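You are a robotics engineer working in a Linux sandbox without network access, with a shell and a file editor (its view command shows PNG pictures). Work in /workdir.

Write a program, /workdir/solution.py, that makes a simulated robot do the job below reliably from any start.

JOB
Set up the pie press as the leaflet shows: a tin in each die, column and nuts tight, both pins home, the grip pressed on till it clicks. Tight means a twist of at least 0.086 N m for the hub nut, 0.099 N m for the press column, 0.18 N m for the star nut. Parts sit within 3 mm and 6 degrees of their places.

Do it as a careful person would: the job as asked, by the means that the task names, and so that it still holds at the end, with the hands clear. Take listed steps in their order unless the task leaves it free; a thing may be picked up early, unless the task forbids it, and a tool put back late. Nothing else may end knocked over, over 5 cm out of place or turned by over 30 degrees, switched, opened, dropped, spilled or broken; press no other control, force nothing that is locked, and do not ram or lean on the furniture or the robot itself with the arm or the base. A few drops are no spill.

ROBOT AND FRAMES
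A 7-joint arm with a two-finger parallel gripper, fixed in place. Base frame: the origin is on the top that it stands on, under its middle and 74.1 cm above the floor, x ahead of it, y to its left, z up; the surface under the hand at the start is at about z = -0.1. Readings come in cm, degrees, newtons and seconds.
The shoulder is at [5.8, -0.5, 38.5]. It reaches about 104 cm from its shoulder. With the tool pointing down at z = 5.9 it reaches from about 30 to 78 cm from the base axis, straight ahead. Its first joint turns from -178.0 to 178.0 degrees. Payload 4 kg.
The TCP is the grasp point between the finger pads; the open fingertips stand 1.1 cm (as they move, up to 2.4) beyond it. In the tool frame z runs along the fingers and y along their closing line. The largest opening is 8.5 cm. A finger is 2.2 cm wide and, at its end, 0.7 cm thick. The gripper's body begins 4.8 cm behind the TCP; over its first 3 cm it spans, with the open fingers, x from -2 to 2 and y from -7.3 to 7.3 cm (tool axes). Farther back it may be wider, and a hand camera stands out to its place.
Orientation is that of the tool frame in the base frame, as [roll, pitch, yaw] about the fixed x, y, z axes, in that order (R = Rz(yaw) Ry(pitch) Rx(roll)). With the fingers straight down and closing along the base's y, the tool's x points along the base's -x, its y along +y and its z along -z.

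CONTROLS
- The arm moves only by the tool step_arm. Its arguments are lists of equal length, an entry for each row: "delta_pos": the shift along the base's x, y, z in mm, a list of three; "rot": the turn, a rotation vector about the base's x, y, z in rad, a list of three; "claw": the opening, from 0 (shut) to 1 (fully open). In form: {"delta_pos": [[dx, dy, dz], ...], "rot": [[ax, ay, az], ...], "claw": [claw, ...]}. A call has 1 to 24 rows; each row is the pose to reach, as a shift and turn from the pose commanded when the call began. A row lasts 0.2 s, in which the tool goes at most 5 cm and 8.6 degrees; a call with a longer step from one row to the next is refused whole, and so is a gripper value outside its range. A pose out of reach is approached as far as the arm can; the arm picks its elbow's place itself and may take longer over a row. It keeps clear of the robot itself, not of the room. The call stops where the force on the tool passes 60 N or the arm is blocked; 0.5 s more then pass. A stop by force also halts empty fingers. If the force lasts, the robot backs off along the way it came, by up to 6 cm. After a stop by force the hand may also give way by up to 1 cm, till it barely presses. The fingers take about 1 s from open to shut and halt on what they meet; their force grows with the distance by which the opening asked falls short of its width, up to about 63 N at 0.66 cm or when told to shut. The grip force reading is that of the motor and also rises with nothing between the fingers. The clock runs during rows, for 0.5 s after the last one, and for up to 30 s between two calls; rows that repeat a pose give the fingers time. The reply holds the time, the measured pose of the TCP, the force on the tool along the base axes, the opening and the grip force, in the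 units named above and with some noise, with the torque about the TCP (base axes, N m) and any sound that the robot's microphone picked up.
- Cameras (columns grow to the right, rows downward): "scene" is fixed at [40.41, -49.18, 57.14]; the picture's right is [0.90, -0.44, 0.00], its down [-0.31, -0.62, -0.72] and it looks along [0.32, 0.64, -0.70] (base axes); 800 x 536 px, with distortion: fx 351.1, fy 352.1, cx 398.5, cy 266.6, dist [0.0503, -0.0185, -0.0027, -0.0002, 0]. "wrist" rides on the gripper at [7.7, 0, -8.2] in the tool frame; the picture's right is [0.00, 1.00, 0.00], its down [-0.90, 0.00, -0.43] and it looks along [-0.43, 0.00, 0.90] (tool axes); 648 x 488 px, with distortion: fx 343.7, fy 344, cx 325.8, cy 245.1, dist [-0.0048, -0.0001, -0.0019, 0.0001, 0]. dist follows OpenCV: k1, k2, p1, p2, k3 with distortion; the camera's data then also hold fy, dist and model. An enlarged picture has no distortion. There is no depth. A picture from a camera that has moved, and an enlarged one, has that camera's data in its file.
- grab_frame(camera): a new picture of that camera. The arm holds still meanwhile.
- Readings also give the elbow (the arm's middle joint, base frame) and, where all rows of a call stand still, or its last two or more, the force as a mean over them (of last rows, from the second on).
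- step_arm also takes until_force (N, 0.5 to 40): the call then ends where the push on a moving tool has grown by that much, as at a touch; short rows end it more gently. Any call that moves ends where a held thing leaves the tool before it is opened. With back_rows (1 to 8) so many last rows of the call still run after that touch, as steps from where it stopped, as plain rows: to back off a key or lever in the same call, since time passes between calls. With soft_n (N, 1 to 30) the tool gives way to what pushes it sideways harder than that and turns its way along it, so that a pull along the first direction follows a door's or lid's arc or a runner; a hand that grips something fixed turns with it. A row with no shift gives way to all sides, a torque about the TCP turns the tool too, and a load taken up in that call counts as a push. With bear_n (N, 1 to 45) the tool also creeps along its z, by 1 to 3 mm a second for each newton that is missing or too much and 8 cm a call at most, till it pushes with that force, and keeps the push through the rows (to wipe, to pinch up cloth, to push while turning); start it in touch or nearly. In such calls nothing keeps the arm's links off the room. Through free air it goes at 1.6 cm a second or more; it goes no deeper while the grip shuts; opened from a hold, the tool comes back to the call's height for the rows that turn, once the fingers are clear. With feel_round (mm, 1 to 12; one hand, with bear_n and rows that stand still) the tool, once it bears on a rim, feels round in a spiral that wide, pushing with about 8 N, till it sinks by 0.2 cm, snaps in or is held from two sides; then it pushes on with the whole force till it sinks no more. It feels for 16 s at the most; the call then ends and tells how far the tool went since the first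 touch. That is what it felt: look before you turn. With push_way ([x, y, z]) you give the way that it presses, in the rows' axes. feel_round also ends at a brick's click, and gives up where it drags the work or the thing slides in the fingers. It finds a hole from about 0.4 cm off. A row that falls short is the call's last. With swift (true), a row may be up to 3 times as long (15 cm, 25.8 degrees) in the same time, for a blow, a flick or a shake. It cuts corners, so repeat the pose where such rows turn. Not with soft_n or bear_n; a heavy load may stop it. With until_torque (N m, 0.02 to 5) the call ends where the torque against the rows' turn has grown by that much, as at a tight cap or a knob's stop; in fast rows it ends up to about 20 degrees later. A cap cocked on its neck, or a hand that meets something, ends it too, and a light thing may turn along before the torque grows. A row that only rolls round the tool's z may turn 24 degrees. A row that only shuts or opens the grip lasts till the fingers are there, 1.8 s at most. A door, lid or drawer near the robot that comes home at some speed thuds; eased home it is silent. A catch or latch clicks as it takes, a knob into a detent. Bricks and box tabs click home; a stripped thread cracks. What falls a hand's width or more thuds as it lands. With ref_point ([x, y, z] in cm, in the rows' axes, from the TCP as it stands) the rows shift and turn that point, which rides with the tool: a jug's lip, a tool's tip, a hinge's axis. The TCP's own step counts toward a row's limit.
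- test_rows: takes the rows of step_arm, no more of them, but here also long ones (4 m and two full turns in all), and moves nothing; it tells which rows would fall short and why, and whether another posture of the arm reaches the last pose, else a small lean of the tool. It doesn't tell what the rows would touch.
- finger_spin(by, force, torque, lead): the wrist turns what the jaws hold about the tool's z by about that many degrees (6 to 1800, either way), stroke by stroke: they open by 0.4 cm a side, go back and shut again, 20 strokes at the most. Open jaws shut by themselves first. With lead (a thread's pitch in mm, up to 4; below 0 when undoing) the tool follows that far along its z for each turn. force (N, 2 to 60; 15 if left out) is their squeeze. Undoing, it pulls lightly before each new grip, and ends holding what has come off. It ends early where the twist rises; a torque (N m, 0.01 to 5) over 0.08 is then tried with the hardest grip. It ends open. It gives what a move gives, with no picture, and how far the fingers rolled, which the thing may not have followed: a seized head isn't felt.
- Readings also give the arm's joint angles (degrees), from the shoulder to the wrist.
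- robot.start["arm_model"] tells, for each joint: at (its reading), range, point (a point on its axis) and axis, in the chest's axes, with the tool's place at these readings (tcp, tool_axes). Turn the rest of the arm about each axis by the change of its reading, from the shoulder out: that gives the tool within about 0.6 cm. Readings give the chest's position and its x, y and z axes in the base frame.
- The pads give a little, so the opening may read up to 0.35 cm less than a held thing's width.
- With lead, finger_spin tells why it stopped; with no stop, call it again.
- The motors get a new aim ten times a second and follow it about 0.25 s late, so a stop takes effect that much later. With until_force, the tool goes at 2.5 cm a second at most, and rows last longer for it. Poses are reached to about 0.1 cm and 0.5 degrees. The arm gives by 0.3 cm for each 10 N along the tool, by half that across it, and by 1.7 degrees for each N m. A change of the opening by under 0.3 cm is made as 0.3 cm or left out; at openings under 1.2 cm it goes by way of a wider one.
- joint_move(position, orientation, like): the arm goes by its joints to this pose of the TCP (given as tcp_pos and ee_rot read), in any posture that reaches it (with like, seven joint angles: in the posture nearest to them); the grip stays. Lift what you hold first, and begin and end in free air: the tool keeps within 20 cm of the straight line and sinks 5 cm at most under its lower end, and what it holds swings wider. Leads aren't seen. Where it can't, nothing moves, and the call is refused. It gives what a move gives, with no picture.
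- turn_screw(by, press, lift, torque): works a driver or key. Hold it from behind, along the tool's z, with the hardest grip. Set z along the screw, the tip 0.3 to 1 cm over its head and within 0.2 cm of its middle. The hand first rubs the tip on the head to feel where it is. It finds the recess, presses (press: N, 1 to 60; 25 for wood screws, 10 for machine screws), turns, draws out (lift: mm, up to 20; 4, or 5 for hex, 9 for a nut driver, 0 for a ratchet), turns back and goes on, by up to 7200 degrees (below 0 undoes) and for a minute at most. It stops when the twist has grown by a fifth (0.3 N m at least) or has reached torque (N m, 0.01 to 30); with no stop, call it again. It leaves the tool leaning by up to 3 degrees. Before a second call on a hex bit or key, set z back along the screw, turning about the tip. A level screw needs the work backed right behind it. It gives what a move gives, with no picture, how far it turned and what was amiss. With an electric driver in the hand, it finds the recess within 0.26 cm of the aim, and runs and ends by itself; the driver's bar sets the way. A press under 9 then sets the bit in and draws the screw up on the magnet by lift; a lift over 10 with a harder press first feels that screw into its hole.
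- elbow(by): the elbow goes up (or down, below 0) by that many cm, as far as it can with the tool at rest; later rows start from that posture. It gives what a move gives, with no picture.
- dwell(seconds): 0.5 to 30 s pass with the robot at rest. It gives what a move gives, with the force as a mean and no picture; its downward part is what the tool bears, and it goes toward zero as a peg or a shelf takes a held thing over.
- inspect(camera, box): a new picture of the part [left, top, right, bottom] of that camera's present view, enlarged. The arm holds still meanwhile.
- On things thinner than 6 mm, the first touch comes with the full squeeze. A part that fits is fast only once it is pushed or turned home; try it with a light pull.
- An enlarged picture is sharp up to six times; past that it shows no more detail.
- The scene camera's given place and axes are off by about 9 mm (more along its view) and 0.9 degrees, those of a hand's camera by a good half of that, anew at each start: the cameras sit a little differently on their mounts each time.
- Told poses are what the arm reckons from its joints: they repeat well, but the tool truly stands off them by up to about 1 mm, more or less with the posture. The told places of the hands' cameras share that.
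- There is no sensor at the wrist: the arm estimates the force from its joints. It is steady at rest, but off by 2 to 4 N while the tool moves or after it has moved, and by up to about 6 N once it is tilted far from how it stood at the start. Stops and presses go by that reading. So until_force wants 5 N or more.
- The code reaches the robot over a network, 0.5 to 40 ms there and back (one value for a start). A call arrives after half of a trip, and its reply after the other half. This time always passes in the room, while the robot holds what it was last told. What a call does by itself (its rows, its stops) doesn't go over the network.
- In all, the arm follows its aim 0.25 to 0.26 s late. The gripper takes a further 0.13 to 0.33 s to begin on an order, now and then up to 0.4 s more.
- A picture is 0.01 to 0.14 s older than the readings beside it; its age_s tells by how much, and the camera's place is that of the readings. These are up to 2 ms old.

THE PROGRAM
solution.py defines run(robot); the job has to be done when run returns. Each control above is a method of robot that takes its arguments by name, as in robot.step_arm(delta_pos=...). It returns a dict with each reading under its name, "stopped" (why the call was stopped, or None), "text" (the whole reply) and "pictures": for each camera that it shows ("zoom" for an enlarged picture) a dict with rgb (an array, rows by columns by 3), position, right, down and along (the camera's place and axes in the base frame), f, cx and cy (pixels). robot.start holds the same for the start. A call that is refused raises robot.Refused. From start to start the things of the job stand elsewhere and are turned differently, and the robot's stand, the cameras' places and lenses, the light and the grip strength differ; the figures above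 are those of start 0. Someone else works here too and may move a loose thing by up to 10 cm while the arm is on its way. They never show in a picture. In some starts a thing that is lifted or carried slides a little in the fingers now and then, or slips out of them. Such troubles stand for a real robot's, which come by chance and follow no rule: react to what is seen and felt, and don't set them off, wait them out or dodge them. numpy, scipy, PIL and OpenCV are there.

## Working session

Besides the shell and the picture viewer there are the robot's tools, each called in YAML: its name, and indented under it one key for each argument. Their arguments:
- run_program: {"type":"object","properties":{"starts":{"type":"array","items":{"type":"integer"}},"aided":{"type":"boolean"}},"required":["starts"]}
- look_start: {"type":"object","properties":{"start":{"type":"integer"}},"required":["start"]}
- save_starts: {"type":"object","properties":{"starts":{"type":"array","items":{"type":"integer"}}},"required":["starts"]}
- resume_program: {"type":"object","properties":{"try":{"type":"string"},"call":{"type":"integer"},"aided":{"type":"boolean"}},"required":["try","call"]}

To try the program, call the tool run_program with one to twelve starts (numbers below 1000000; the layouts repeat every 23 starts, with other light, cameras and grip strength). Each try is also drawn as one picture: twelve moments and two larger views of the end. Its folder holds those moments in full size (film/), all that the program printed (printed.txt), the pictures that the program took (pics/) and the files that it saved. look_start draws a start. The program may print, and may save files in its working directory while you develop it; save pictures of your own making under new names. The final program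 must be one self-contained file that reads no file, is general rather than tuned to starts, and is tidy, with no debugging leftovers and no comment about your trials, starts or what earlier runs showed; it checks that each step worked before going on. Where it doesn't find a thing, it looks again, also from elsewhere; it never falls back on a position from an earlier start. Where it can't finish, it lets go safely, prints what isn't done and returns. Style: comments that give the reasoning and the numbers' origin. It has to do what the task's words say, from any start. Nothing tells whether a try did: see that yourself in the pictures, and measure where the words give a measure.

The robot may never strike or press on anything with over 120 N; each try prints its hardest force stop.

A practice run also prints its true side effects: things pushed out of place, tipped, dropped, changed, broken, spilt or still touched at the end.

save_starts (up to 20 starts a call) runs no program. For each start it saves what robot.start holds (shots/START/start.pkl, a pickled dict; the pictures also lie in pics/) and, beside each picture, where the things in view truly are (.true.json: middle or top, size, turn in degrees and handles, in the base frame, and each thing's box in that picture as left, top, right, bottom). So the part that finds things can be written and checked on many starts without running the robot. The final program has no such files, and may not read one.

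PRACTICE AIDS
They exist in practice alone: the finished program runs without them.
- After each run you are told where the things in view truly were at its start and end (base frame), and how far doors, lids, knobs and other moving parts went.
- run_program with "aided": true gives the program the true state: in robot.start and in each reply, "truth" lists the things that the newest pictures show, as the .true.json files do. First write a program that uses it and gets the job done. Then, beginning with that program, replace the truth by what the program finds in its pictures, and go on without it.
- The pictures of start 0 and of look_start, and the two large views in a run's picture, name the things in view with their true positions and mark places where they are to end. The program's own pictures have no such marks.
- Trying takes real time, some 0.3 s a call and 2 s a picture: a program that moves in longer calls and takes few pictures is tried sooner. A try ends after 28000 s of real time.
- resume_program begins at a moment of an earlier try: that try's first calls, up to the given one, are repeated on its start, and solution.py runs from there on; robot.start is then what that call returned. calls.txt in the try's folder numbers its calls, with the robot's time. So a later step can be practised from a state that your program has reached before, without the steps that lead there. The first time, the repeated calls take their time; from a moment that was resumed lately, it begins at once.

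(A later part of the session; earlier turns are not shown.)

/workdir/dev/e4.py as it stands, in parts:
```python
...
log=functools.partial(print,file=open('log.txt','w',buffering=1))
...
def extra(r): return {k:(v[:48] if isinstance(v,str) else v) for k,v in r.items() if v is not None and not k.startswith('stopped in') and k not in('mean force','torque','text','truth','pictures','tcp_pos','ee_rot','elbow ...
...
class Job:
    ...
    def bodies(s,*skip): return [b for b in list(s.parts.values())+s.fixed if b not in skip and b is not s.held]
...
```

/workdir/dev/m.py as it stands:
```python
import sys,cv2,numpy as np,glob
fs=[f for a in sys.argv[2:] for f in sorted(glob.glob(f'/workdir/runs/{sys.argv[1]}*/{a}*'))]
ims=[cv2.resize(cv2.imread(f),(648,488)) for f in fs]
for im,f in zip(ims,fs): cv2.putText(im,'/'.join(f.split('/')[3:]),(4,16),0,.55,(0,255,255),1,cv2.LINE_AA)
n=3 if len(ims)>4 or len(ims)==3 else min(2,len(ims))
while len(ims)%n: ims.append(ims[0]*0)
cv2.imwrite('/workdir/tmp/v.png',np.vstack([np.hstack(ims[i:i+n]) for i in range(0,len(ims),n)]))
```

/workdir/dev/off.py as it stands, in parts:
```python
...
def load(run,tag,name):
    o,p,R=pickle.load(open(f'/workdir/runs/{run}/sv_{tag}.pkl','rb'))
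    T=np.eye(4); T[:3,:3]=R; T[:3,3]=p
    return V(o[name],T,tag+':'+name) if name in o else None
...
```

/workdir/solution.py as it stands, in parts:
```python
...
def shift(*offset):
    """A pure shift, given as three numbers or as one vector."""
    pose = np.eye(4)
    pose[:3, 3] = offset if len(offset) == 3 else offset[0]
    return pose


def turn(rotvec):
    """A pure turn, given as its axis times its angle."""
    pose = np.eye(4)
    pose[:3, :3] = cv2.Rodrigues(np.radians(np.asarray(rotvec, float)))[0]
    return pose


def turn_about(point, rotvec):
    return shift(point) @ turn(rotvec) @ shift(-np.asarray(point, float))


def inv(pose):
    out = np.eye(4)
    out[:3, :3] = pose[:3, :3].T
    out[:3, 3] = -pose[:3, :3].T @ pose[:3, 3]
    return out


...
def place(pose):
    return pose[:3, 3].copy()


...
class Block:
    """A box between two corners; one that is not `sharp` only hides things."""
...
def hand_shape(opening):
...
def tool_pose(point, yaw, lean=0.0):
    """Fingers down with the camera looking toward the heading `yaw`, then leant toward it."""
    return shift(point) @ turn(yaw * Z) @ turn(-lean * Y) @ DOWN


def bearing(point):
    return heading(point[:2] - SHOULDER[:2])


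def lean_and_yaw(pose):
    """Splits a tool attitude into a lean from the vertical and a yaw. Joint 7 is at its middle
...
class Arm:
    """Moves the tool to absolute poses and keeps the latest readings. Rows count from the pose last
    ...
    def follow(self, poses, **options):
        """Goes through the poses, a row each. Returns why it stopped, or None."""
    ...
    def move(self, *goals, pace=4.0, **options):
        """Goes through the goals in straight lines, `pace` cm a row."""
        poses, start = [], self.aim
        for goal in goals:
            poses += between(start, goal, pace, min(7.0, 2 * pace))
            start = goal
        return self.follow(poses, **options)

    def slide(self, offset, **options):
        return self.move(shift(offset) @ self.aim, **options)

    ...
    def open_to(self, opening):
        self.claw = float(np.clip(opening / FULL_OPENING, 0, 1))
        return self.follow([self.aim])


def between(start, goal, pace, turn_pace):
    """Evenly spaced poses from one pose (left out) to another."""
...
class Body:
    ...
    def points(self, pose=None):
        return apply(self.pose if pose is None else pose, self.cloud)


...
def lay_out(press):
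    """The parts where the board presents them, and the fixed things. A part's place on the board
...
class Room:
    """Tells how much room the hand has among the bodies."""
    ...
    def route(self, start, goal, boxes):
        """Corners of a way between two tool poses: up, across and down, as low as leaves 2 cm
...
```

```bash
cd /workdir && for s in 1 2 5 6 8 9; do d=runs/020_start$s; echo "#### $s"; grep -E '!|travel miss|approach stop' $d/log.txt | grep -vE 'inspect|start|elbow' | cut -c1-150 | head -9; done; for s in 2 6; do grep -v '!' runs/020_start$s/log.txt | grep -B4 -A7 TRAVEL | cut -c1-200; done; grep -A9 -E 'plan (lever|pivot|grip)' runs/020_start1/log.txt | grep -E 'push|^-?0' | cut -c1-200; for s in 2 5 6 9; do cp $(ls runs/020_start$s/pics/*zoom.png | tail -2 | head -1) tmp/e$s.png; done; python3 -c "
import cv2,numpy as np
i=[cv2.resize(cv2.imread(f'tmp/e{s}.png'),(648,488)) for s in(2,5,6,9)];cv2.imwrite('tmp/v.png',np.vstack([np.hstack(i[:2]),np.hstack(i[2:])]))
import pickle,glob
for k in list(range(23))+[26]:
    if k!=3: s=pickle.load(open(f'shots/{k}/start.pkl','rb')); print(k,np.int32(s['joint angles']).tolist(),end=' ')
"
```

```text
#### 1
  !moved 55 column sleeve [ 0.03 11.8   3.83] 0 138.0
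  !moved 71 thrust washer [-0.01 -0.02  0.13] 0 147.0
  !moved 88 turntable [-0.01 -0.02  2.03] 0 -128.0
  !moved 124 index pin [ 4.86 -4.97  0.93] 0 131.0
  !moved 140 pie die [0.01 5.32 1.73] 0 104.0
  !moved 156 pie die [-5.35  0.    1.73] 1 122.0
  !moved 173 pie die [ 0.11 -5.38  1.73] 0 72.0
  !moved 191 pie die [ 5.4  -0.12  1.73] 0 142.0
  !moved 208 pie tin [0.09 5.38 2.63] 0 119.0
#### 2
  !moved 55 column sleeve [ 0.06 11.79  3.87] 0 142.0
  !moved 71 thrust washer [-0.07  0.02  0.17] 0 150.0
  !call 80 step_arm {'stops so far': 1}
  !call 81 dwell {'stops so far': 1}
#### 5
  !moved 55 column sleeve [ 0.08 11.81  3.99] 0 149.0
  !moved 71 thrust washer [ 0.02 -0.04  0.19] 0 148.0
  !moved 88 turntable [-0.04  0.04  2.09] 0 -130.0
  !moved 124 index pin [ 4.88 -4.98  1.09] 0 130.0
  !moved 128 pie die [-20.26  -0.47  -0.41] 0 140.0
#### 6
  !moved 55 column sleeve [-0.07 11.77  3.91] 0 135.0
  !moved 71 thrust washer [-0.04 -0.04  0.21] 0 147.0
  !moved 88 turntable [-0.11  0.04  2.01] 0 141.0
  !moved 124 index pin [ 4.76 -5.03  1.01] 0 130.0
  !moved 140 pie die [-0.04  5.37  1.71] 0 91.0
  !moved 157 pie die [-5.37  0.03  1.71] 1 111.0
#### 8
  !moved 55 column sleeve [ 0.07 11.84  3.84] 0 109.0
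  !moved 71 thrust washer [0.   0.1  0.14] 0 146.0
  !call 80 step_arm {'stops so far': 1}
  !call 81 dwell {'stops so far': 1}
#### 9
  !moved 55 column sleeve [ 0.1  11.76  3.95] 0 142.0
  !moved 71 thrust washer [-0.07 -0.06  0.15] 0 148.0
  !moved 88 turntable [-0.07 -0.06  2.05] 0 -132.0
  !moved 124 index pin [ 4.89 -5.01  1.05] 0 128.0
  !moved 140 pie die [0.03 5.39 1.75] 1 109.0
  !moved 156 pie die [-5.3   0.1   1.75] 1 101.0
  !moved 160 pie die [-20.71 -13.13  -0.45] 0 137.0
plan turntable 4.86 [25, 180, 180]
 sight turntable [0.03 0.07 0.   0.   0.   0.  ] 0.88 truth d=[-0.1   0.05 -0.03] tilt 0 yaw 140.0
 grip 2.96 {'t': 238.3, 'force': [4.1, 0.6, -1.1], 'width': 3.0, 'grasp_force': 30.2} err [ 0.02 -0.02  0.03 -0.02 -0.    0.17] [-18.3, 82.0, -24.8, 31.3, 44.5, 50.1, 135.8]
 lift None [ 3.3 -0.8 -6.8] 3.0
TRAVEL t: 241.4
tcp_pos: [81.31, -22.34, 7.25]
ee_rot: [-176.8, 16.6, 141.8]
force: [2.3, 1.6, -5.8]
torque: [0.13, 0.29, -0.07]
width: 3.0
grasp_force: 30.0
joint angles: [-17.8, 80.7, -25.2, 28.6, 39.2, 61.7, 141.7]
--
stops so far: 1
stopped in row 6: the arm was blocked; the commanded pose is now the measured one
^^^^^^
  File "solution.py", line 895, in travel
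    if st or norm(place(s.arm.pose)-place(goal))>.3: log('TRAVEL',s.arm.reply['text']); raise Trouble('travel')
                                                                                        ^^^^^^^^^^^^^^^^^^^^^^^
<run_path>.Trouble: travel

plan die 3 7.95 [35, 210, 150]
 sight die 3 [-0.02  0.17  0.    0.    0.   -3.24] 0.58 truth d=[-0.14 -0.08  0.01] tilt 0 yaw 141.0
 grip 5.75 {'t': 561.3, 'force': [0.7, -0.6, 2.1], 'width': 5.83, 'grasp_force': 76.6} err [ 0.01  0.03 -0.04 -0.03  0.1   0.1 ] [-11.0, 87.9, -35.1, 28.8, 55.7, 36.5, 150.3]
 lift None [ 0.7 -1.2 -0.9] 5.36
TRAVEL t: 563.2
tcp_pos: [93.73, -8.72, 7.5]
ee_rot: [179.9, 34.9, 167.7]
force: [0.6, 0.8, 0.8]
torque: [-0.14, 0.21, -0.08]
width: 5.07
grasp_force: 0.1
joint angles: [-11.5, 84.5, -35.4, 30.6, 54.9, 38.5, 150.5]
--
chest axes: [[1.0, 0.0, 0.0], [0.0, 1.0, 0.0], [0.0, 0.0, 1.0]]
stopped in row 1: the held thing left the tool; the commanded pose is now the measured one
^^^^^^
  File "solution.py", line 895, in travel
    if st or norm(place(s.arm.pose)-place(goal))>.3: log('TRAVEL',s.arm.reply['text']); raise Trouble('travel')
                                                                                        ^^^^^^^^^^^^^^^^^^^^^^^
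<run_path>.Trouble: travel

 push gap 1.472 dF [ 0.1  0.7 -0.5] {'stopped': 'stopped in row 4: the force on the tool changed ', 't': 761.8, 'force': [0.1, 0.6, -1.1], 'width': 0.99, 'grasp_force': 57.8}
0 [-0.02 -0.35  1.47 -0.18 -0.06 -0.12]
 push gap -0.013 dF [-4.7  0.9  4. ] {'t': 1004.4, 'force': [-6.0, 2.4, 3.5], 'width': 1.51, 'grasp_force': 34.6}
 push gap -0.112 dF [-7.5  5.2  1.4] {'t': 1005.3, 'force': [-13.5, 7.6, 4.9], 'width': 1.56, 'grasp_force': 35.0}
 push gap 2.282 dF [ 1.3  2.5 -1.5] {'stopped': 'stopped in row 5: the force on the tool changed ', 't': 1029.2, 'force': [0.9, 2.5, -1.2], 'width': 2.31, 'grasp_force': 43.4}
 push gap 0.459 dF [13.5 14.1  1. ] {'t': 1031.5, 'force': [14.4, 16.6, -0.2], 'width': 2.31, 'grasp_force': 43.1}
0 [-26, 39, -57, 85, 34, 73, 145] 1 [50, 33, -8, 87, 5, 59, 120] 2 [39, 31, -11, 83, 6, 65, 128] 4 [-9, 38, 33, 78, -21, 69, -135] 5 [-34, 42, -68, 86, 40, 77, 143] 6 [34, 34, -9, 82, 5, 62, 135] 7 [-45, 26, 4, 92, -2, 61, -129] 8 [0, 38, -36, 89, 24, 61, 137] 9 [28, 33, -13, 87, 8, 60, 135] 10 [-45, 35, -75, 98, 35, 75, 141] 11 [5, 32, -33, 92, 19, 61, 136] 12 [-12, 24, 28, 85, -11, 72, -137] 13 [44, 32, -7, 81, 4, 66, 127] 14 [19, 31, 48, 83, -23, 76, -149] 15 [-50, 40, -77, 98, 41, 75, 144] 16 [19, 38, -19, 79, 13, 64, 139] 17 [8, 32, -31, 84, 17, 67, 137] 18 [52, 33, 4, 79, -2, 67, 133] 19 [14, 35, 43, 91, -27, 63, -143] 20 [37, 16, -8, 102, 2, 61, 132] 21 [18, 38, 51, 81, -30, 74, -145] 22 [-39, 23, 5, 97, -2, 58, -134] 26 [-44, 29, 5, 81, -2, 69, -130] 
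```

View /workdir/tmp/v.png

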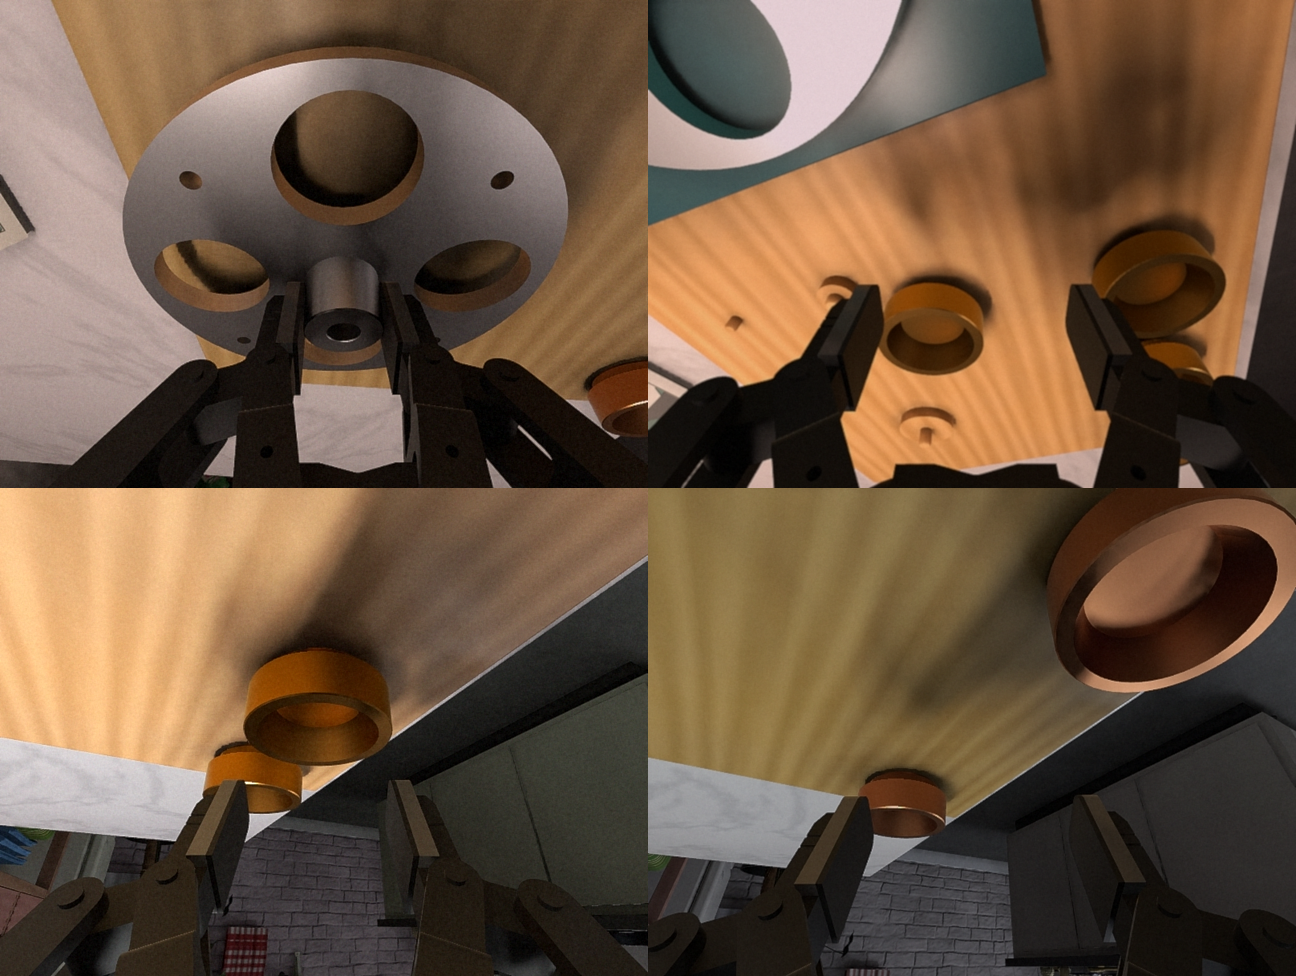

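```bash
cd /workdir
sed -n 75,81p runs/020_start2/calls.txt; cat > dev/e5.py <<'EOF'
def run(robot):
    press,mount,poses,done,pics,on_tool=pickle.load(open('/workdir/runs/020_start2/state_washer.pkl','rb')); robot.start['pictures']=pics
    j=Job(robot); j.press,j.eye.mount,j.done,j.eye.on_tool=press,mount,done,on_tool; j.parts,j.fixed=lay_out(press)
    for n,p in poses.items(): j.parts[n].pose=p
    s=j; s.held=part=j.parts['turntable']; s.grasp=inv(s.arm.pose)@shift(3.2*Z)@part.pose
    goal=shift(7.26*Z)@press@shift(.3*Z)@inv(s.grasp)
    boxes=hand_shape(s.arm.width); p=s.held.points(s.grasp); boxes.append(Block(p.min(0),p.max(0)))
    way=Room(s.press,s.bodies()).route(s.arm.aim,goal,boxes)
    log(place(s.arm.aim),s.arm.reply['joint angles'])
    for w in way: log(place(w),lean_and_yaw(w))
    poses=[];a=s.arm.aim
    for w in way: poses+=between(a,w,3,6); a=w
    for p in poses[:8]:
        s.arm.follow([p]); log(place(p),place(s.arm.pose),s.arm.reply['joint angles'],extra(s.arm.reply))
EOF
cat src/[1-6]*.py dev/e4.py dev/e5.py > solution.py
```

```text
75 232.5 s inspect
76 233.9 s step_arm
77 235.7 s step_arm
78 238.3 s step_arm
79 239.6 s step_arm
80 241.4 s step_arm
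81 243.9 s dwell
```

resume_program:
  try: "020_start2"
  call: 79

```text
start 2: the program ran to its end; ended at 247 s after 8 calls; force stops 0; side effects: none; picture: runs/021_start2/film.png
truly, at the start (base frame, cm): thrust washer middle [74.5, -13.2, 2.0], turned 140.0 degrees; turntable middle [85.5, -24.3, 3.6], turned 140.0 degrees; index pin middle [61.6, 18.9, 3.3], turned 140.0 degrees; pie die middle [102.0, -14.6, 2.4], turned 140.0 degrees; pie tin middle [42.3, 35.6, 2.1], turned 140.0 degrees; pie die middle [95.0, -8.9, 2.4], turned 140.0 degrees; pie tin middle [49.2, 29.9, 2.1], turned 140.0 degrees; pie die middle [88.1, -3.1, 2.4], turned 140.0 degrees; pie tin middle [56.1, 24.1, 2.1], turned 140.0 degrees; pie die middle [79.2, -6.1, 2.4], turned 140.0 degrees; pie tin middle [36.9, 29.1, 2.1], turned 140.0 degrees; column sleeve middle [38.6, 6.9, 4.1], turned 140.0 degrees; press punch middle [31.4, 22.5, 5.8], turned 140.0 degrees; press head middle [35.1, 14.4, 4.2], turned 140.0 degrees; press lever middle [51.4, 9.8, 2.5], turned 140.0 degrees; pivot pin middle [45.0, 23.7, 2.6], turned 31.0 degrees
truly, at the end (base frame, cm): thrust washer middle [63.9, 0.7, 3.0], turned 150.0 degrees; turntable middle [84.1, -23.9, 4.6], turned 139.0 degrees; index pin middle [61.6, 18.9, 3.3], turned 140.0 degrees; pie die middle [102.0, -14.6, 2.4], turned 140.0 degrees; pie tin middle [42.3, 35.6, 2.1], turned 140.0 degrees; pie die middle [95.0, -8.9, 2.4], turned 140.0 degrees; pie tin middle [49.2, 29.9, 2.1], turned 140.0 degrees; pie die middle [88.1, -3.1, 2.4], turned 140.0 degrees; pie tin middle [56.1, 24.1, 2.1], turned 140.0 degrees; pie die middle [79.2, -6.1, 2.4], turned 140.0 degrees; pie tin middle [36.9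, 29.1, 2.1], turned 140.0 degrees; column sleeve middle [56.4, -8.3, 6.7], turned 142.0 degrees; press punch middle [31.4, 22.6, 5.8], turned 140.0 degrees; press head middle [35.0, 14.4, 4.2], turned 140.0 degrees; press lever middle [51.4, 9.8, 2.5], turned 140.0 degrees; pivot pin middle [44.9, 23.6, 2.6], turned 51.0 degrees
```

```bash
cd /workdir && cat runs/021*/log.txt
```

```text
[ 84.27 -23.63   7.01] [-18.5, 80.6, -25.2, 32.0, 43.9, 52.2, 136.6]
[ 84.27 -23.63  27.01] (array([-15.44, -17.99,   0.  ]), -39.504911537295015)
[62.7   1.29 27.01] (array([-15.44, -17.99,   0.  ]), -39.504911537295015)
[62.7   1.29 12.32] (array([-15.44, -17.99,   0.  ]), -39.504911537295015)
[ 84.27 -23.63   9.87] [ 85.05 -23.84  12.23] [-18.4, 77.0, -25.8, 31.2, 43.0, 55.1, 138.0] {'t': 241.3, 'force': [3.7, -0.3, -0.3], 'width': 2.96, 'grasp_force': 0.1}
[ 84.27 -23.63  12.72] [ 84.92 -23.83  14.85] [-18.5, 74.9, -26.2, 31.0, 42.4, 57.3, 139.0] {'t': 242.1, 'force': [2.0, 0.3, -2.1], 'width': 2.96, 'grasp_force': 0.1}
[ 84.27 -23.63  15.58] [ 84.93 -23.7   17.65] [-18.3, 73.2, -26.6, 29.8, 41.6, 60.1, 140.2] {'t': 242.8, 'force': [2.1, 1.3, -1.4], 'width': 2.96, 'grasp_force': 0.0}
[ 84.27 -23.63  18.44] [ 84.92 -23.74  20.53] [-18.0, 71.8, -27.0, 27.4, 40.8, 63.3, 141.9] {'t': 243.6, 'force': [2.6, 1.0, -1.8], 'width': 2.96, 'grasp_force': 0.1}
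[ 84.27 -23.63  21.3 ] [ 84.93 -23.72  23.33] [-17.5, 70.8, -27.3, 24.2, 40.0, 66.9, 143.8] {'t': 244.3, 'force': [2.8, 0.0, -3.3], 'width': 2.96, 'grasp_force': 0.0}
[ 84.27 -23.63  24.15] [ 84.94 -23.85  26.27] [-16.6, 70.5, -27.5, 19.2, 39.3, 71.3, 146.4] {'t': 245.0, 'force': [4.3, 0.1, -1.0], 'width': 2.96, 'grasp_force': 0.1}
[ 84.27 -23.63  27.01] [ 84.97 -23.84  29.14] [-15.1, 71.2, -27.5, 11.7, 38.6, 76.8, 149.7] {'t': 245.8, 'force': [1.9, -1.8, -1.9], 'width': 2.96, 'grasp_force': 0.0}
[ 82.31 -21.36  27.01] [ 82.97 -21.42  28.92] [-17.9, 63.5, -29.9, 31.5, 42.2, 68.9, 140.2] {'t': 247.4, 'force': [3.2, 0.7, -0.8], 'width': 2.96, 'grasp_force': 0.0}
```

```bash
cd /workdir && grep -v '!' runs/020_start8/log.txt | grep -B4 -A7 TRAVEL | cut -c1-200; for s in 1 5 6 9; do grep -v '!' runs/020_start$s/log.txt | grep -A3 'plan turnt' | grep -v sight| cut -c1-200; done; cat > dev/e5.py <<'EOF'
def run(robot):
    arm=Arm(robot); arm.claw=0
    def rep(tag): log(tag,place(arm.aim),place(arm.pose),arm.reply['joint angles'],extra(arm.reply))
    rep('start')
    for k in range(8):
        arm.slide(.4*Z); rep('up')
    arm.follow([arm.aim]*10); rep('wait')
    for k in range(3):
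        arm.slide(2*Z); rep('up')
    for k in range(3):
        arm.slide(-1.5*X); rep('in')
EOF
cat src/[1-6]*.py dev/e4.py dev/e5.py > solution.py
```

```text
plan turntable 4.07 [-20, 40, 130]
 sight turntable [ 0.02  0.23  0.    0.    0.   -0.02] 0.96 truth d=[-0.03  0.01 -0.06] tilt 0 yaw 136.0
 grip 2.96 {'t': 234.9, 'force': [0.3, -0.7, -0.9], 'width': 3.0, 'grasp_force': 31.8} err [-0.03  0.01  0.03  0.11  0.1  -0.02] [-25.9, 79.3, -7.6, 31.8, -0.2, 50.3, 22.5]
 lift None [ 0.5 -2.6 -6.2] 3.0
TRAVEL t: 238.0
tcp_pos: [77.12, -27.4, 6.2]
ee_rot: [-176.2, -10.6, -4.3]
force: [-2.6, -0.2, -4.3]
torque: [0.0, -0.34, -0.2]
width: 3.0
grasp_force: 31.8
joint angles: [-25.4, 80.2, -6.7, 27.0, -0.7, 64.2, 21.1]
--
stops so far: 1
stopped in row 5: the arm was blocked; the commanded pose is now the measured one
^^^^^^
  File "solution.py", line 895, in travel
    if st or norm(place(s.arm.pose)-place(goal))>.3: log('TRAVEL',s.arm.reply['text']); raise Trouble('travel')
                                                                                        ^^^^^^^^^^^^^^^^^^^^^^^
<run_path>.Trouble: travel

plan turntable 4.14 [-20, 30, 120]
 grip 2.96 {'t': 239.5, 'force': [-1.1, 1.3, 1.5], 'width': 2.89, 'grasp_force': 50.7} err [-0.02 -0.04 -0.01 -0.09 -0.1  -0.04] [-18.5, 79.7, -4.0, 31.6, 0.6, 49.1, 10.2]
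 lift None [-1.1  0.2 -4.6] 2.89
plan turntable 4.3 [-20, 30, 120]
 grip 2.96 {'t': 233.1, 'force': [1.8, -0.4, 1.1], 'width': 2.88, 'grasp_force': 30.6} err [ 0.04  0.01 -0.04 -0.09 -0.1  -0.01] [-16.9, 80.5, -2.9, 29.4, 0.5, 50.3, 7.0]
 lift None [ 0.3 -0.4 -2.5] 2.88
plan turntable 4.83 [25, 180, 180]
 grip 2.96 {'t': 238.2, 'force': [-1.7, -1.3, 0.8], 'width': 3.0, 'grasp_force': 77.9} err [-0.02  0.01  0.05 -0.02 -0.1   0.18] [-18.9, 81.6, -24.5, 33.5, 45.0, 48.5, 135.5]
 lift None [-0.9  0.6 -3. ] 3.0
plan turntable 4.01 [-20, 40, 130]
 grip 2.96 {'t': 234.3, 'force': [0.6, -0.8, 0.0], 'width': 2.96, 'grasp_force': 48.3} err [ 0.03 -0.    0.06 -0.07  0.    0.21] [-24.2, 78.6, -6.4, 33.4, -1.5, 49.4, 22.8]
 lift None [ 0.8 -0.3 -4.9] 2.96
```

resume_program:
  try: "020_start2"
  call: 78

```text
start 2: the program ran to its end; ended at 253 s after 15 calls; force stops 0; side effects: pp table is still touched; picture: runs/022_start2/film.png
truly, at the start (base frame, cm): thrust washer middle [74.5, -13.2, 2.0], turned 140.0 degrees; turntable middle [85.5, -24.3, 3.6], turned 140.0 degrees; index pin middle [61.6, 18.9, 3.3], turned 140.0 degrees; pie die middle [102.0, -14.6, 2.4], turned 140.0 degrees; pie tin middle [42.3, 35.6, 2.1], turned 140.0 degrees; pie die middle [95.0, -8.9, 2.4], turned 140.0 degrees; pie tin middle [49.2, 29.9, 2.1], turned 140.0 degrees; pie die middle [88.1, -3.1, 2.4], turned 140.0 degrees; pie tin middle [56.1, 24.1, 2.1], turned 140.0 degrees; pie die middle [79.2, -6.1, 2.4], turned 140.0 degrees; pie tin middle [36.9, 29.1, 2.1], turned 140.0 degrees; column sleeve middle [38.6, 6.9, 4.1], turned 140.0 degrees; press punch middle [31.4, 22.5, 5.8], turned 140.0 degrees; press head middle [35.1, 14.4, 4.2], turned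 140.0 degrees; press lever middle [51.4, 9.8, 2.5], turned 140.0 degrees; pivot pin middle [45.0, 23.7, 2.6], turned 31.0 degrees
truly, at the end (base frame, cm): thrust washer middle [63.9, 0.7, 3.0], turned 150.0 degrees; turntable middle [78.1, -23.4, 5.0], turned 140.0 degrees; index pin middle [61.6, 18.9, 3.3], turned 140.0 degrees; pie die middle [102.0, -14.6, 2.4], turned 140.0 degrees; pie tin middle [42.3, 35.6, 2.1], turned 140.0 degrees; pie die middle [95.0, -8.9, 2.4], turned 140.0 degrees; pie tin middle [49.2, 29.9, 2.1], turned 140.0 degrees; pie die middle [88.1, -3.1, 2.4], turned 140.0 degrees; pie tin middle [56.1, 24.1, 2.1], turned 140.0 degrees; pie die middle [79.2, -6.1, 2.4], turned 140.0 degrees; pie tin middle [36.9, 29.1, 2.1], turned 140.0 degrees; column sleeve middle [56.4, -8.3, 6.7], turned 142.0 degrees; press punch middle [31.4, 22.6, 5.8], turned 140.0 degrees; press head middle [35.0, 14.4, 4.2], turned 140.0 degrees; press lever middle [51.4, 9.8, 2.5], turned 140.0 degrees; pivot pin middle [44.9, 23.6, 2.6], turned 51.0 degrees
```

```bash
cd /workdir && cat runs/022*/log.txt
```

```text
start [ 84.95 -23.82   5.82] [ 84.95 -23.82   5.82] [-18.3, 82.0, -24.8, 31.3, 44.5, 50.1, 135.8] {'t': 238.3, 'force': [4.1, 0.6, -1.1], 'width': 3.0, 'grasp_force': 30.0, 'arm_model': {'at': [38.96, 31.44, -11.57, 83.87, 6.52, 65.36, 128.27], 'range': [[-175.0, 175.0], [-126.0, 126.0], [-175.0, 175.0], [2.0, 145.0], [-175.0, 175.0], [-117.0, 117.0], [-175.0, 175.0]], 'point': [[6.0, 0.0, -12.83], [6.34, -0.42, 0.0], [15.27, 5.99, 17.95], [23.33, 13.3, 35.97], [34.61, 28.57, 27.34], [40.57, 36.13, 22.93], [40.54, 36.15, 6.18]], 'axis': [[0.0, 0.0, 1.0], [-0.6287, 0.7776, 0.0], [-0.4056, -0.3279, -0.8532], [-0.749, 0.6543, 0.1046], [-0.5642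, -0.7126, 0.417], [-0.7836, 0.6213, 0.0014], [0.0012, -0.0008, 1.0]], 'slides': [False, False, False, False, False, False, False], 'tcp': [40.52, 36.17, -8.02], 'tool_axes': [[-1.0, 0.0025, 0.0012], [0.0025, 1.0, 0.0008], [-0.0012, 0.0008, -1.0]]}}
up [ 84.95 -23.82   6.22] [ 84.83 -23.79   5.82] [-18.4, 81.9, -24.9, 31.4, 44.5, 50.2, 136.0] {'t': 239.5, 'force': [4.7, -0.4, -4.0], 'width': 3.0, 'grasp_force': 38.1}
up [ 84.95 -23.82   6.62] [ 84.83 -23.79   5.82] [-18.3, 82.0, -24.9, 31.3, 44.4, 50.3, 136.1] {'t': 240.3, 'force': [7.3, -1.6, -5.3], 'width': 3.0, 'grasp_force': 37.1}
up [ 84.95 -23.82   7.02] [ 84.82 -23.79   5.83] [-18.4, 81.9, -24.9, 31.5, 44.4, 50.2, 136.0] {'t': 241.0, 'force': [10.6, -2.4, -6.4], 'width': 3.0, 'grasp_force': 37.6}
up [ 84.95 -23.82   7.42] [ 84.81 -23.78   6.29] [-18.4, 81.5, -25.0, 31.6, 44.3, 50.5, 136.1] {'t': 241.7, 'force': [10.2, -2.6, -9.1], 'width': 3.0, 'grasp_force': 36.8}
up [ 84.95 -23.82   7.82] [ 84.82 -23.81   6.56] [-18.4, 81.3, -25.0, 31.7, 44.3, 50.7, 136.2] {'t': 242.5, 'force': [10.7, -2.9, -9.4], 'width': 3.0, 'grasp_force': 38.0}
up [ 84.95 -23.82   8.22] [ 84.53 -23.7    7.06] [-18.5, 80.8, -25.2, 31.7, 43.9, 51.9, 136.7] {'t': 243.2, 'force': [3.0, 0.2, -7.5], 'width': 3.0, 'grasp_force': 37.9}
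up [ 84.95 -23.82   8.62] [ 84.4  -23.65   7.06] [-18.5, 80.7, -25.3, 31.7, 43.8, 52.1, 136.8] {'t': 243.9, 'force': [3.1, 0.4, -7.5], 'width': 3.0, 'grasp_force': 37.7}
up [ 84.95 -23.82   9.02] [ 84.28 -23.58   7.05] [-18.5, 80.6, -25.3, 31.9, 43.8, 52.3, 136.7] {'t': 244.7, 'force': [2.3, -0.1, -7.7], 'width': 3.0, 'grasp_force': 37.9}
wait [ 84.95 -23.82   9.02] [ 84.29 -23.59   7.05] [-18.5, 80.6, -25.3, 31.9, 43.8, 52.3, 136.7] {'t': 247.2, 'force': [2.4, -0.2, -7.4], 'width': 3.0, 'grasp_force': 37.6}
up [ 83.78 -23.45   7.1 ] [ 83.78 -23.45   7.1 ] [-18.5, 80.4, -25.2, 31.8, 42.9, 53.5, 137.4] {'stopped': 'stopped in row 1: the arm was blocked; the comma', 't': 248.5, 'force': [3.2, -0.4, -4.0], 'width': 3.0, 'grasp_force': 37.8, 'stops so far': 1}
up [ 83.78 -23.45   9.1 ] [ 83.03 -23.19   7.22] [-18.6, 80.1, -25.5, 31.9, 42.4, 55.2, 138.1] {'t': 249.2, 'force': [4.5, 0.0, -5.7], 'width': 3.0, 'grasp_force': 37.8, 'stops so far': 1}
up [ 82.36 -22.92   7.36] [ 82.36 -22.92   7.36] [-18.6, 79.7, -25.4, 32.1, 41.5, 56.7, 138.8] {'stopped': 'stopped in row 1: the arm was blocked; the comma', 't': 250.4, 'force': [2.6, 0.1, -6.4], 'width': 3.0, 'grasp_force': 37.8, 'stops so far': 2}
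in [ 80.86 -22.92   7.36] [ 80.85 -22.98   7.45] [-20.1, 76.5, -24.5, 40.0, 42.4, 52.8, 135.6] {'t': 251.3, 'force': [2.5, 0.5, -4.8], 'width': 3.0, 'grasp_force': 37.9, 'stops so far': 2}
in [ 79.36 -22.92   7.36] [ 79.31 -22.95   7.32] [-21.0, 74.4, -23.9, 45.4, 42.9, 50.5, 133.7] {'t': 252.3, 'force': [1.9, 1.7, -6.8], 'width': 3.0, 'grasp_force': 37.7, 'stops so far': 2}
in [ 77.86 -22.92   7.36] [ 77.78 -22.97   7.33] [-22.0, 72.2, -23.2, 51.0, 43.6, 47.8, 131.7] {'t': 253.2, 'force': [3.4, 0.5, -8.2], 'width': 3.0, 'grasp_force': 37.2, 'stops so far': 2}
```

```bash
cd /workdir; tail -1 runs/022_start2/calls.txt; cat > dev/e5.py <<'EOF'
def run(robot):
    arm=Arm(robot); arm.claw=0
    def probe(tag):
        z=arm.pose[2,3]; a=arm.aim; arm.move(*[shift(1.5*Z)@a]*2); log(tag,place(a),'rise',round(arm.pose[2,3]-z,2),arm.reply['joint angles'],arm.force,bool(arm.reply['stopped'])); arm.move(a)
    probe('a')
    for k in range(2): arm.slide(-1.5*X); probe('in')
    arm.slide(8*Z,pace=1); probe('up')
    b=bearing(place(arm.aim)); d=turn(b*Z)[:3,0]
    for k in range(5): arm.slide(2*d); probe('out')
    arm.slide(-8*d); arm.move(turn_about(place(arm.aim),-20*np.cross(Z,d))@arm.aim); arm.slide(6*d); probe('lean')
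    for k in range(5): arm.slide(2*d); probe('out')
    arm.slide(-14*d); arm.open_to(6); arm.slide(8*Z)
    arm.move(tool_pose((80,-14,20),-190,-55))
    for x in(94,97,99,100.5): arm.move(tool_pose((x,-14,12),-189,-55)); probe('empty')
EOF
cat src/[1-6]*.py dev/e4.py dev/e5.py > solution.py
```

```text
93 253.2 s step_arm
```

resume_program:
  try: "022_start2"
  call: 93

```text
start 2: the program ran to its end; ended at 329 s after 63 calls; force stops 0; side effects: none; picture: runs/023_start2/film.png
truly, at the start (base frame, cm): thrust washer middle [74.5, -13.2, 2.0], turned 140.0 degrees; turntable middle [85.5, -24.3, 3.6], turned 140.0 degrees; index pin middle [61.6, 18.9, 3.3], turned 140.0 degrees; pie die middle [102.0, -14.6, 2.4], turned 140.0 degrees; pie tin middle [42.3, 35.6, 2.1], turned 140.0 degrees; pie die middle [95.0, -8.9, 2.4], turned 140.0 degrees; pie tin middle [49.2, 29.9, 2.1], turned 140.0 degrees; pie die middle [88.1, -3.1, 2.4], turned 140.0 degrees; pie tin middle [56.1, 24.1, 2.1], turned 140.0 degrees; pie die middle [79.2, -6.1, 2.4], turned 140.0 degrees; pie tin middle [36.9, 29.1, 2.1], turned 140.0 degrees; column sleeve middle [38.6, 6.9, 4.1], turned 140.0 degrees; press punch middle [31.4, 22.5, 5.8], turned 140.0 degrees; press head middle [35.1, 14.4, 4.2], turned 140.0 degrees; press lever middle [51.4, 9.8, 2.5], turned 140.0 degrees; pivot pin middle [45.0, 23.7, 2.6], turned 31.0 degrees
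truly, at the end (base frame, cm): thrust washer middle [63.5, 0.8, 3.0], turned 149.0 degrees; turntable middle [76.8, -24.1, 3.8], turned 131.0 degrees; index pin middle [61.3, 19.1, 3.3], turned 140.0 degrees; pie die middle [101.4, -14.8, 2.4], turned 140.0 degrees; pie tin middle [42.1, 35.9, 2.1], turned 140.0 degrees; pie die middle [94.5, -8.9, 2.4], turned 140.0 degrees; pie tin middle [49.0, 30.1, 2.1], turned 140.0 degrees; pie die middle [87.7, -3.2, 2.4], turned 140.0 degrees; pie tin middle [55.9, 24.3, 2.1], turned 140.0 degrees; pie die middle [78.7, -6.0, 2.4], turned 140.0 degrees; pie tin middle [36.7, 29.4, 2.1], turned 140.0 degrees; column sleeve middle [55.9, -8.1, 6.7], turned 142.0 degrees; press punch middle [31.2, 22.9, 5.8], turned 140.0 degrees; press head middle [34.7, 14.8, 4.2], turned 140.0 degrees; press lever middle [51.0, 10.0, 2.5], turned 140.0 degrees; pivot pin middle [44.7, 23.9, 2.6], turned 51.0 degrees
```

```bash
cd /workdir && cat runs/023*/log.txt
```

```text
a [ 77.78 -22.98   7.31] rise 1.54 [-22.1, 70.8, -23.5, 51.3, 43.2, 48.8, 132.1] [ 3.6  0.4 -7.7] False
in [ 76.28 -22.98   7.31] rise 1.45 [-22.9, 68.8, -22.8, 56.2, 43.8, 46.2, 130.3] [ 2.3  0.8 -6.6] False
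in [ 74.78 -22.98   7.31] rise 1.5 [-23.6, 66.9, -21.9, 61.1, 44.4, 43.7, 128.4] [ 2.4 -0.1 -8.3] False
up [ 74.78 -22.98  15.31] rise 1.45 [-24.6, 60.7, -24.9, 59.6, 41.4, 51.2, 132.4] [ 3.7  0.3 -7.4] False
out [ 76.68 -23.61  15.31] rise 1.48 [-23.8, 63.5, -25.3, 52.9, 40.7, 54.3, 135.3] [ 3.7 -0.3 -7.6] False
out [ 78.57 -24.25  15.31] rise 1.52 [-22.8, 66.6, -25.7, 45.3, 39.8, 57.8, 138.4] [ 1.5  0.2 -7.3] False
out [ 80.47 -24.88  15.31] rise 0.34 [-21.4, 71.2, -26.0, 36.3, 38.9, 61.9, 141.9] [ 2.8 -0.4 -8.4] False
out [ 82.37 -25.52  15.31] rise -7.19 [-19.7, 81.0, -25.1, 27.1, 37.0, 65.1, 145.7] [ 2.   1.3 -6.9] True
out [ 81.6  -25.29   7.1 ] rise 0.05 [-15.1, 90.9, -24.7, 1.2, 34.2, 78.1, 155.0] [ 1.  -0.2 -5.4] False
lean [ 79.7  -24.66   7.1 ] rise 1.56 [-18.4, 66.5, -9.2, 65.8, 49.5, 23.5, 115.0] [ 3.3 -0.8 -7.2] False
out [ 81.6  -25.29   7.1 ] rise 1.45 [-19.5, 69.1, -12.2, 59.8, 48.5, 27.1, 118.9] [ 3.2  0.2 -8.6] False
out [ 83.49 -25.93   7.1 ] rise -0.05 [-20.2, 73.1, -15.2, 52.8, 47.1, 31.4, 123.6] [ 3.2 -0.2 -9. ] False
out [ 85.39 -26.56   7.1 ] rise -0.11 [-20.4, 76.3, -17.8, 45.0, 45.6, 35.5, 128.3] [ 3.4 -1.2 -7.5] False
out [ 87.29 -27.2    7.1 ] rise -0.06 [-19.8, 81.3, -20.1, 35.0, 43.6, 40.5, 133.8] [ 3.9  0.2 -6.1] True
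out [ 89.18 -27.83   7.1 ] rise -0.01 [-18.3, 86.4, -21.5, 23.5, 41.9, 45.5, 139.2] [ 3.7 -0.3 -7.4] True
empty [ 94. -14.  12.] rise 1.47 [-10.9, 71.7, -4.2, 59.4, -18.2, -6.3, 21.4] [ 3.   0.7 -2.2] False
empty [ 97. -14.  12.] rise 1.46 [-8.2, 75.5, 1.3, 48.9, -20.8, 0.7, 19.3] [ 4.   0.  -0.4] False
empty [ 99. -14.  12.] rise 1.61 [-6.6, 78.7, 6.1, 40.7, -22.3, 6.1, 16.4] [ 3.2 -0.7 -1.6] False
empty [100.5 -14.   12. ] rise 1.57 [-5.8, 81.6, 9.9, 33.8, -23.0, 10.4, 13.4] [ 4.6  0.1 -1.7] False
```

```bash
cd /workdir
grep -v '!' runs/020_start1/log.txt | sed -n '/plan head/,$p' | grep -vE 'open|real|===|lift|spin' | cut -c1-130; ls runs/020_start1/*.jpg | tail -7; cp runs/020_start1/film/11* runs/020_start1/z1.png;  cp runs/020_start1/film/00* runs/020_start1/z0.png; python3 dev/m.py 020_start1 'o*clever' 'o*cpivot' 'o*hgrip' 'o*cgrip' z0 z1
```

```text
plan head 1.31 [0, 90, 90]
 sight head [ 0.03 -0.05  0.    0.    0.   -0.01] 0.77 truth d=[ 0.02  0.02 -0.01] tilt 0 yaw 142.0
 grip 2.18 {'t': 728.9, 'force': [0.0, -0.3, 2.0], 'width': 2.21, 'grasp_force': 57.1} err [ 0.03  0.05  0.04  0.   -0.1   0.25] [
 inhand [-0.07  0.06 -0.05  0.21  0.6   0.26] 0.72 2.21 truth d=[-0.01 -0.   -0.12] tilt 0 yaw 142.0
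 target [0. 0. 0.] [0.0]
 offered err [ 0.02  0.01 -0.02] [ 0.22 -0.04 -0.27]
 push gap 0.066 dF [-0.5  1.1  0.5] {'stopped': 'stopped in row 21: the force on the tool changed', 't': 741.3, 'force': [-0.8, 1.
 check head [ 0.01 11.79  6.99  0.24  0.03 -0.23] 0.78 truth d=[ 0.01 -0.02 -0.04] tilt 0 yaw 142.0
plan lever 1.64 [0, 90, 90]
 sight lever [-0.02 -0.07  0.    0.    0.    0.42] 0.73 truth d=[ 0.01  0.07 -0.02] tilt 90 yaw 142.0
 grip 0.96 {'t': 752.6, 'force': [0.1, -0.7, 0.0], 'width': 0.99, 'grasp_force': 57.6} err [ 0.02 -0.01  0.    0.    0.3  -0.21] [
 inhand [-0.01  0.05  0.06 -0.33  0.27 -1.23] 0.79 0.99 truth d=[-0.    0.02 -0.06] tilt 90 yaw 142.0
 offered err [ 0.02  0.06 -0.02] [ 0.18 -0.06 -0.12]
 push gap 1.472 dF [ 0.1  0.7 -0.5] {'stopped': 'stopped in row 4: the force on the tool changed ', 't': 761.8, 'force': [0.1, 0.6
0 [-0.02 -0.35  1.47 -0.18 -0.06 -0.12]
 push gap 1.538 dF [0.6 0.7 2. ] {'stopped': 'stopped in row 4: the force on the tool changed ', 't': 764.4, 'force': [0.5, 0.7, -
0.05 [ 0.07 -0.3   1.54  0.33  0.03 -0.12]
 push gap -0.087 dF [-1.   1.   3.6] {'t': 767.4, 'force': [-1.2, 0.4, 3.0], 'width': 0.99, 'grasp_force': 57.8}
-0.05 [-0.09 -0.24 -0.09  0.03  0.03 -0.12]
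 push gap -0.068 dF [-1.2 -0.9 -0.6] {'t': 768.9, 'force': [-0.4, 0.4, -0.4], 'width': 0.99, 'grasp_force': 57.8}
 check lever [-0.05  8.55 12.14 -0.09  0.74 -0.88] 0.78 truth d=[ 0.02  0.01 -0.12] tilt 91 yaw 141.0
plan star nut 3.47 [0, 180, 120]
 sight star nut [ 0.05 -0.07  0.    0.    0.   -0.03] 0.77 
 grip 3.2 {'t': 783.2, 'force': [-0.3, -0.4, 0.0], 'width': 3.35, 'grasp_force': 57.1} err [-0.04 -0.   -0.01  0.1  -0.   -0.16] [
 inhand [-0.04  0.03  0.03 -0.23 -0.07  0.07] 0.71 3.35 
 target [0.02 0.04 0.06] [0.63, 0.63]
 offered err [-0.01 -0.02 -0.01] [ 0.12 -0.15  0.11]
 push gap 0.695 dF [ 0.4 -1.1  1.2] {'stopped': 'stopped in row 4: the force on the tool changed ', 't': 792.7, 'force': [0.0, -0.
 check star nut [  0.02  11.8   13.46  -0.21  -0.04 -59.44] 0.71 
plan pivot pin 4.18 [-90, 180, 200]
 sight pivot pin [ 0.   -0.07  0.06 -2.53  0.    0.  ] 0.94 truth d=[-0.04  0.02 -0.12] tilt 90 yaw 53.0
 grip 1.6 {'t': 995.2, 'force': [-1.3, 0.4, 3.2], 'width': 1.51, 'grasp_force': 35.1} err [-0.04 -0.02 -0.07 -0.1  -0.1  -0.01] [2
 inhand [-0.02  0.01  0.04  0.   -0.14  0.29] 0.85 1.51 truth d=[-0.1   0.03 -0.01] tilt 90 yaw -123.0
 offered err [-0.04 -0.07  0.  ] [-0.08 -0.33 -0.21]
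 push gap -0.013 dF [-4.7  0.9  4. ] {'t': 1004.4, 'force': [-6.0, 2.4, 3.5], 'width': 1.51, 'grasp_force': 34.6}
 push gap -0.112 dF [-7.5  5.2  1.4] {'t': 1005.3, 'force': [-13.5, 7.6, 4.9], 'width': 1.56, 'grasp_force': 35.0}
 check pivot pin [-2.11  8.57 12.31 17.8  90.9  14.15] 0.93 truth d=[-0.05  0.   -0.08] tilt 93 yaw -121.0
plan grip 0.57 [-90, 90, 90]
 sight grip [-0.02  0.    0.07  0.    0.08  0.  ] 0.79 
 grip 2.3 {'t': 1021.2, 'force': [-0.3, 0.0, -0.3], 'width': 2.31, 'grasp_force': 44.2} err [-0.01 -0.   -0.04 -0.1   0.   -0.05] 
 inhand [-0.12  0.03  0.    0.    0.32 -0.  ] 0.74 2.31 
 offered err [ 0.06 -0.02 -0.04] [ 0.21 -0.25  0.17]
 push gap 2.282 dF [ 1.3  2.5 -1.5] {'stopped': 'stopped in row 5: the force on the tool changed ', 't': 1029.2, 'force': [0.9, 2.
 push gap 0.459 dF [13.5 14.1  1. ] {'t': 1031.5, 'force': [14.4, 16.6, -0.2], 'width': 2.31, 'grasp_force': 43.1}
 check grip [-0.23  2.9  12.13 89.49  0.43 -0.73] 0.24 
runs/020_start1/o071_cstarnut.jpg
runs/020_start1/o072_spivotpin.jpg
runs/020_start1/o073_hpivotpin.jpg
runs/020_start1/o074_cpivotpin.jpg
runs/020_start1/o075_sgrip.jpg
runs/020_start1/o076_hgrip.jpg
runs/020_start1/o077_cgrip.jpg
```

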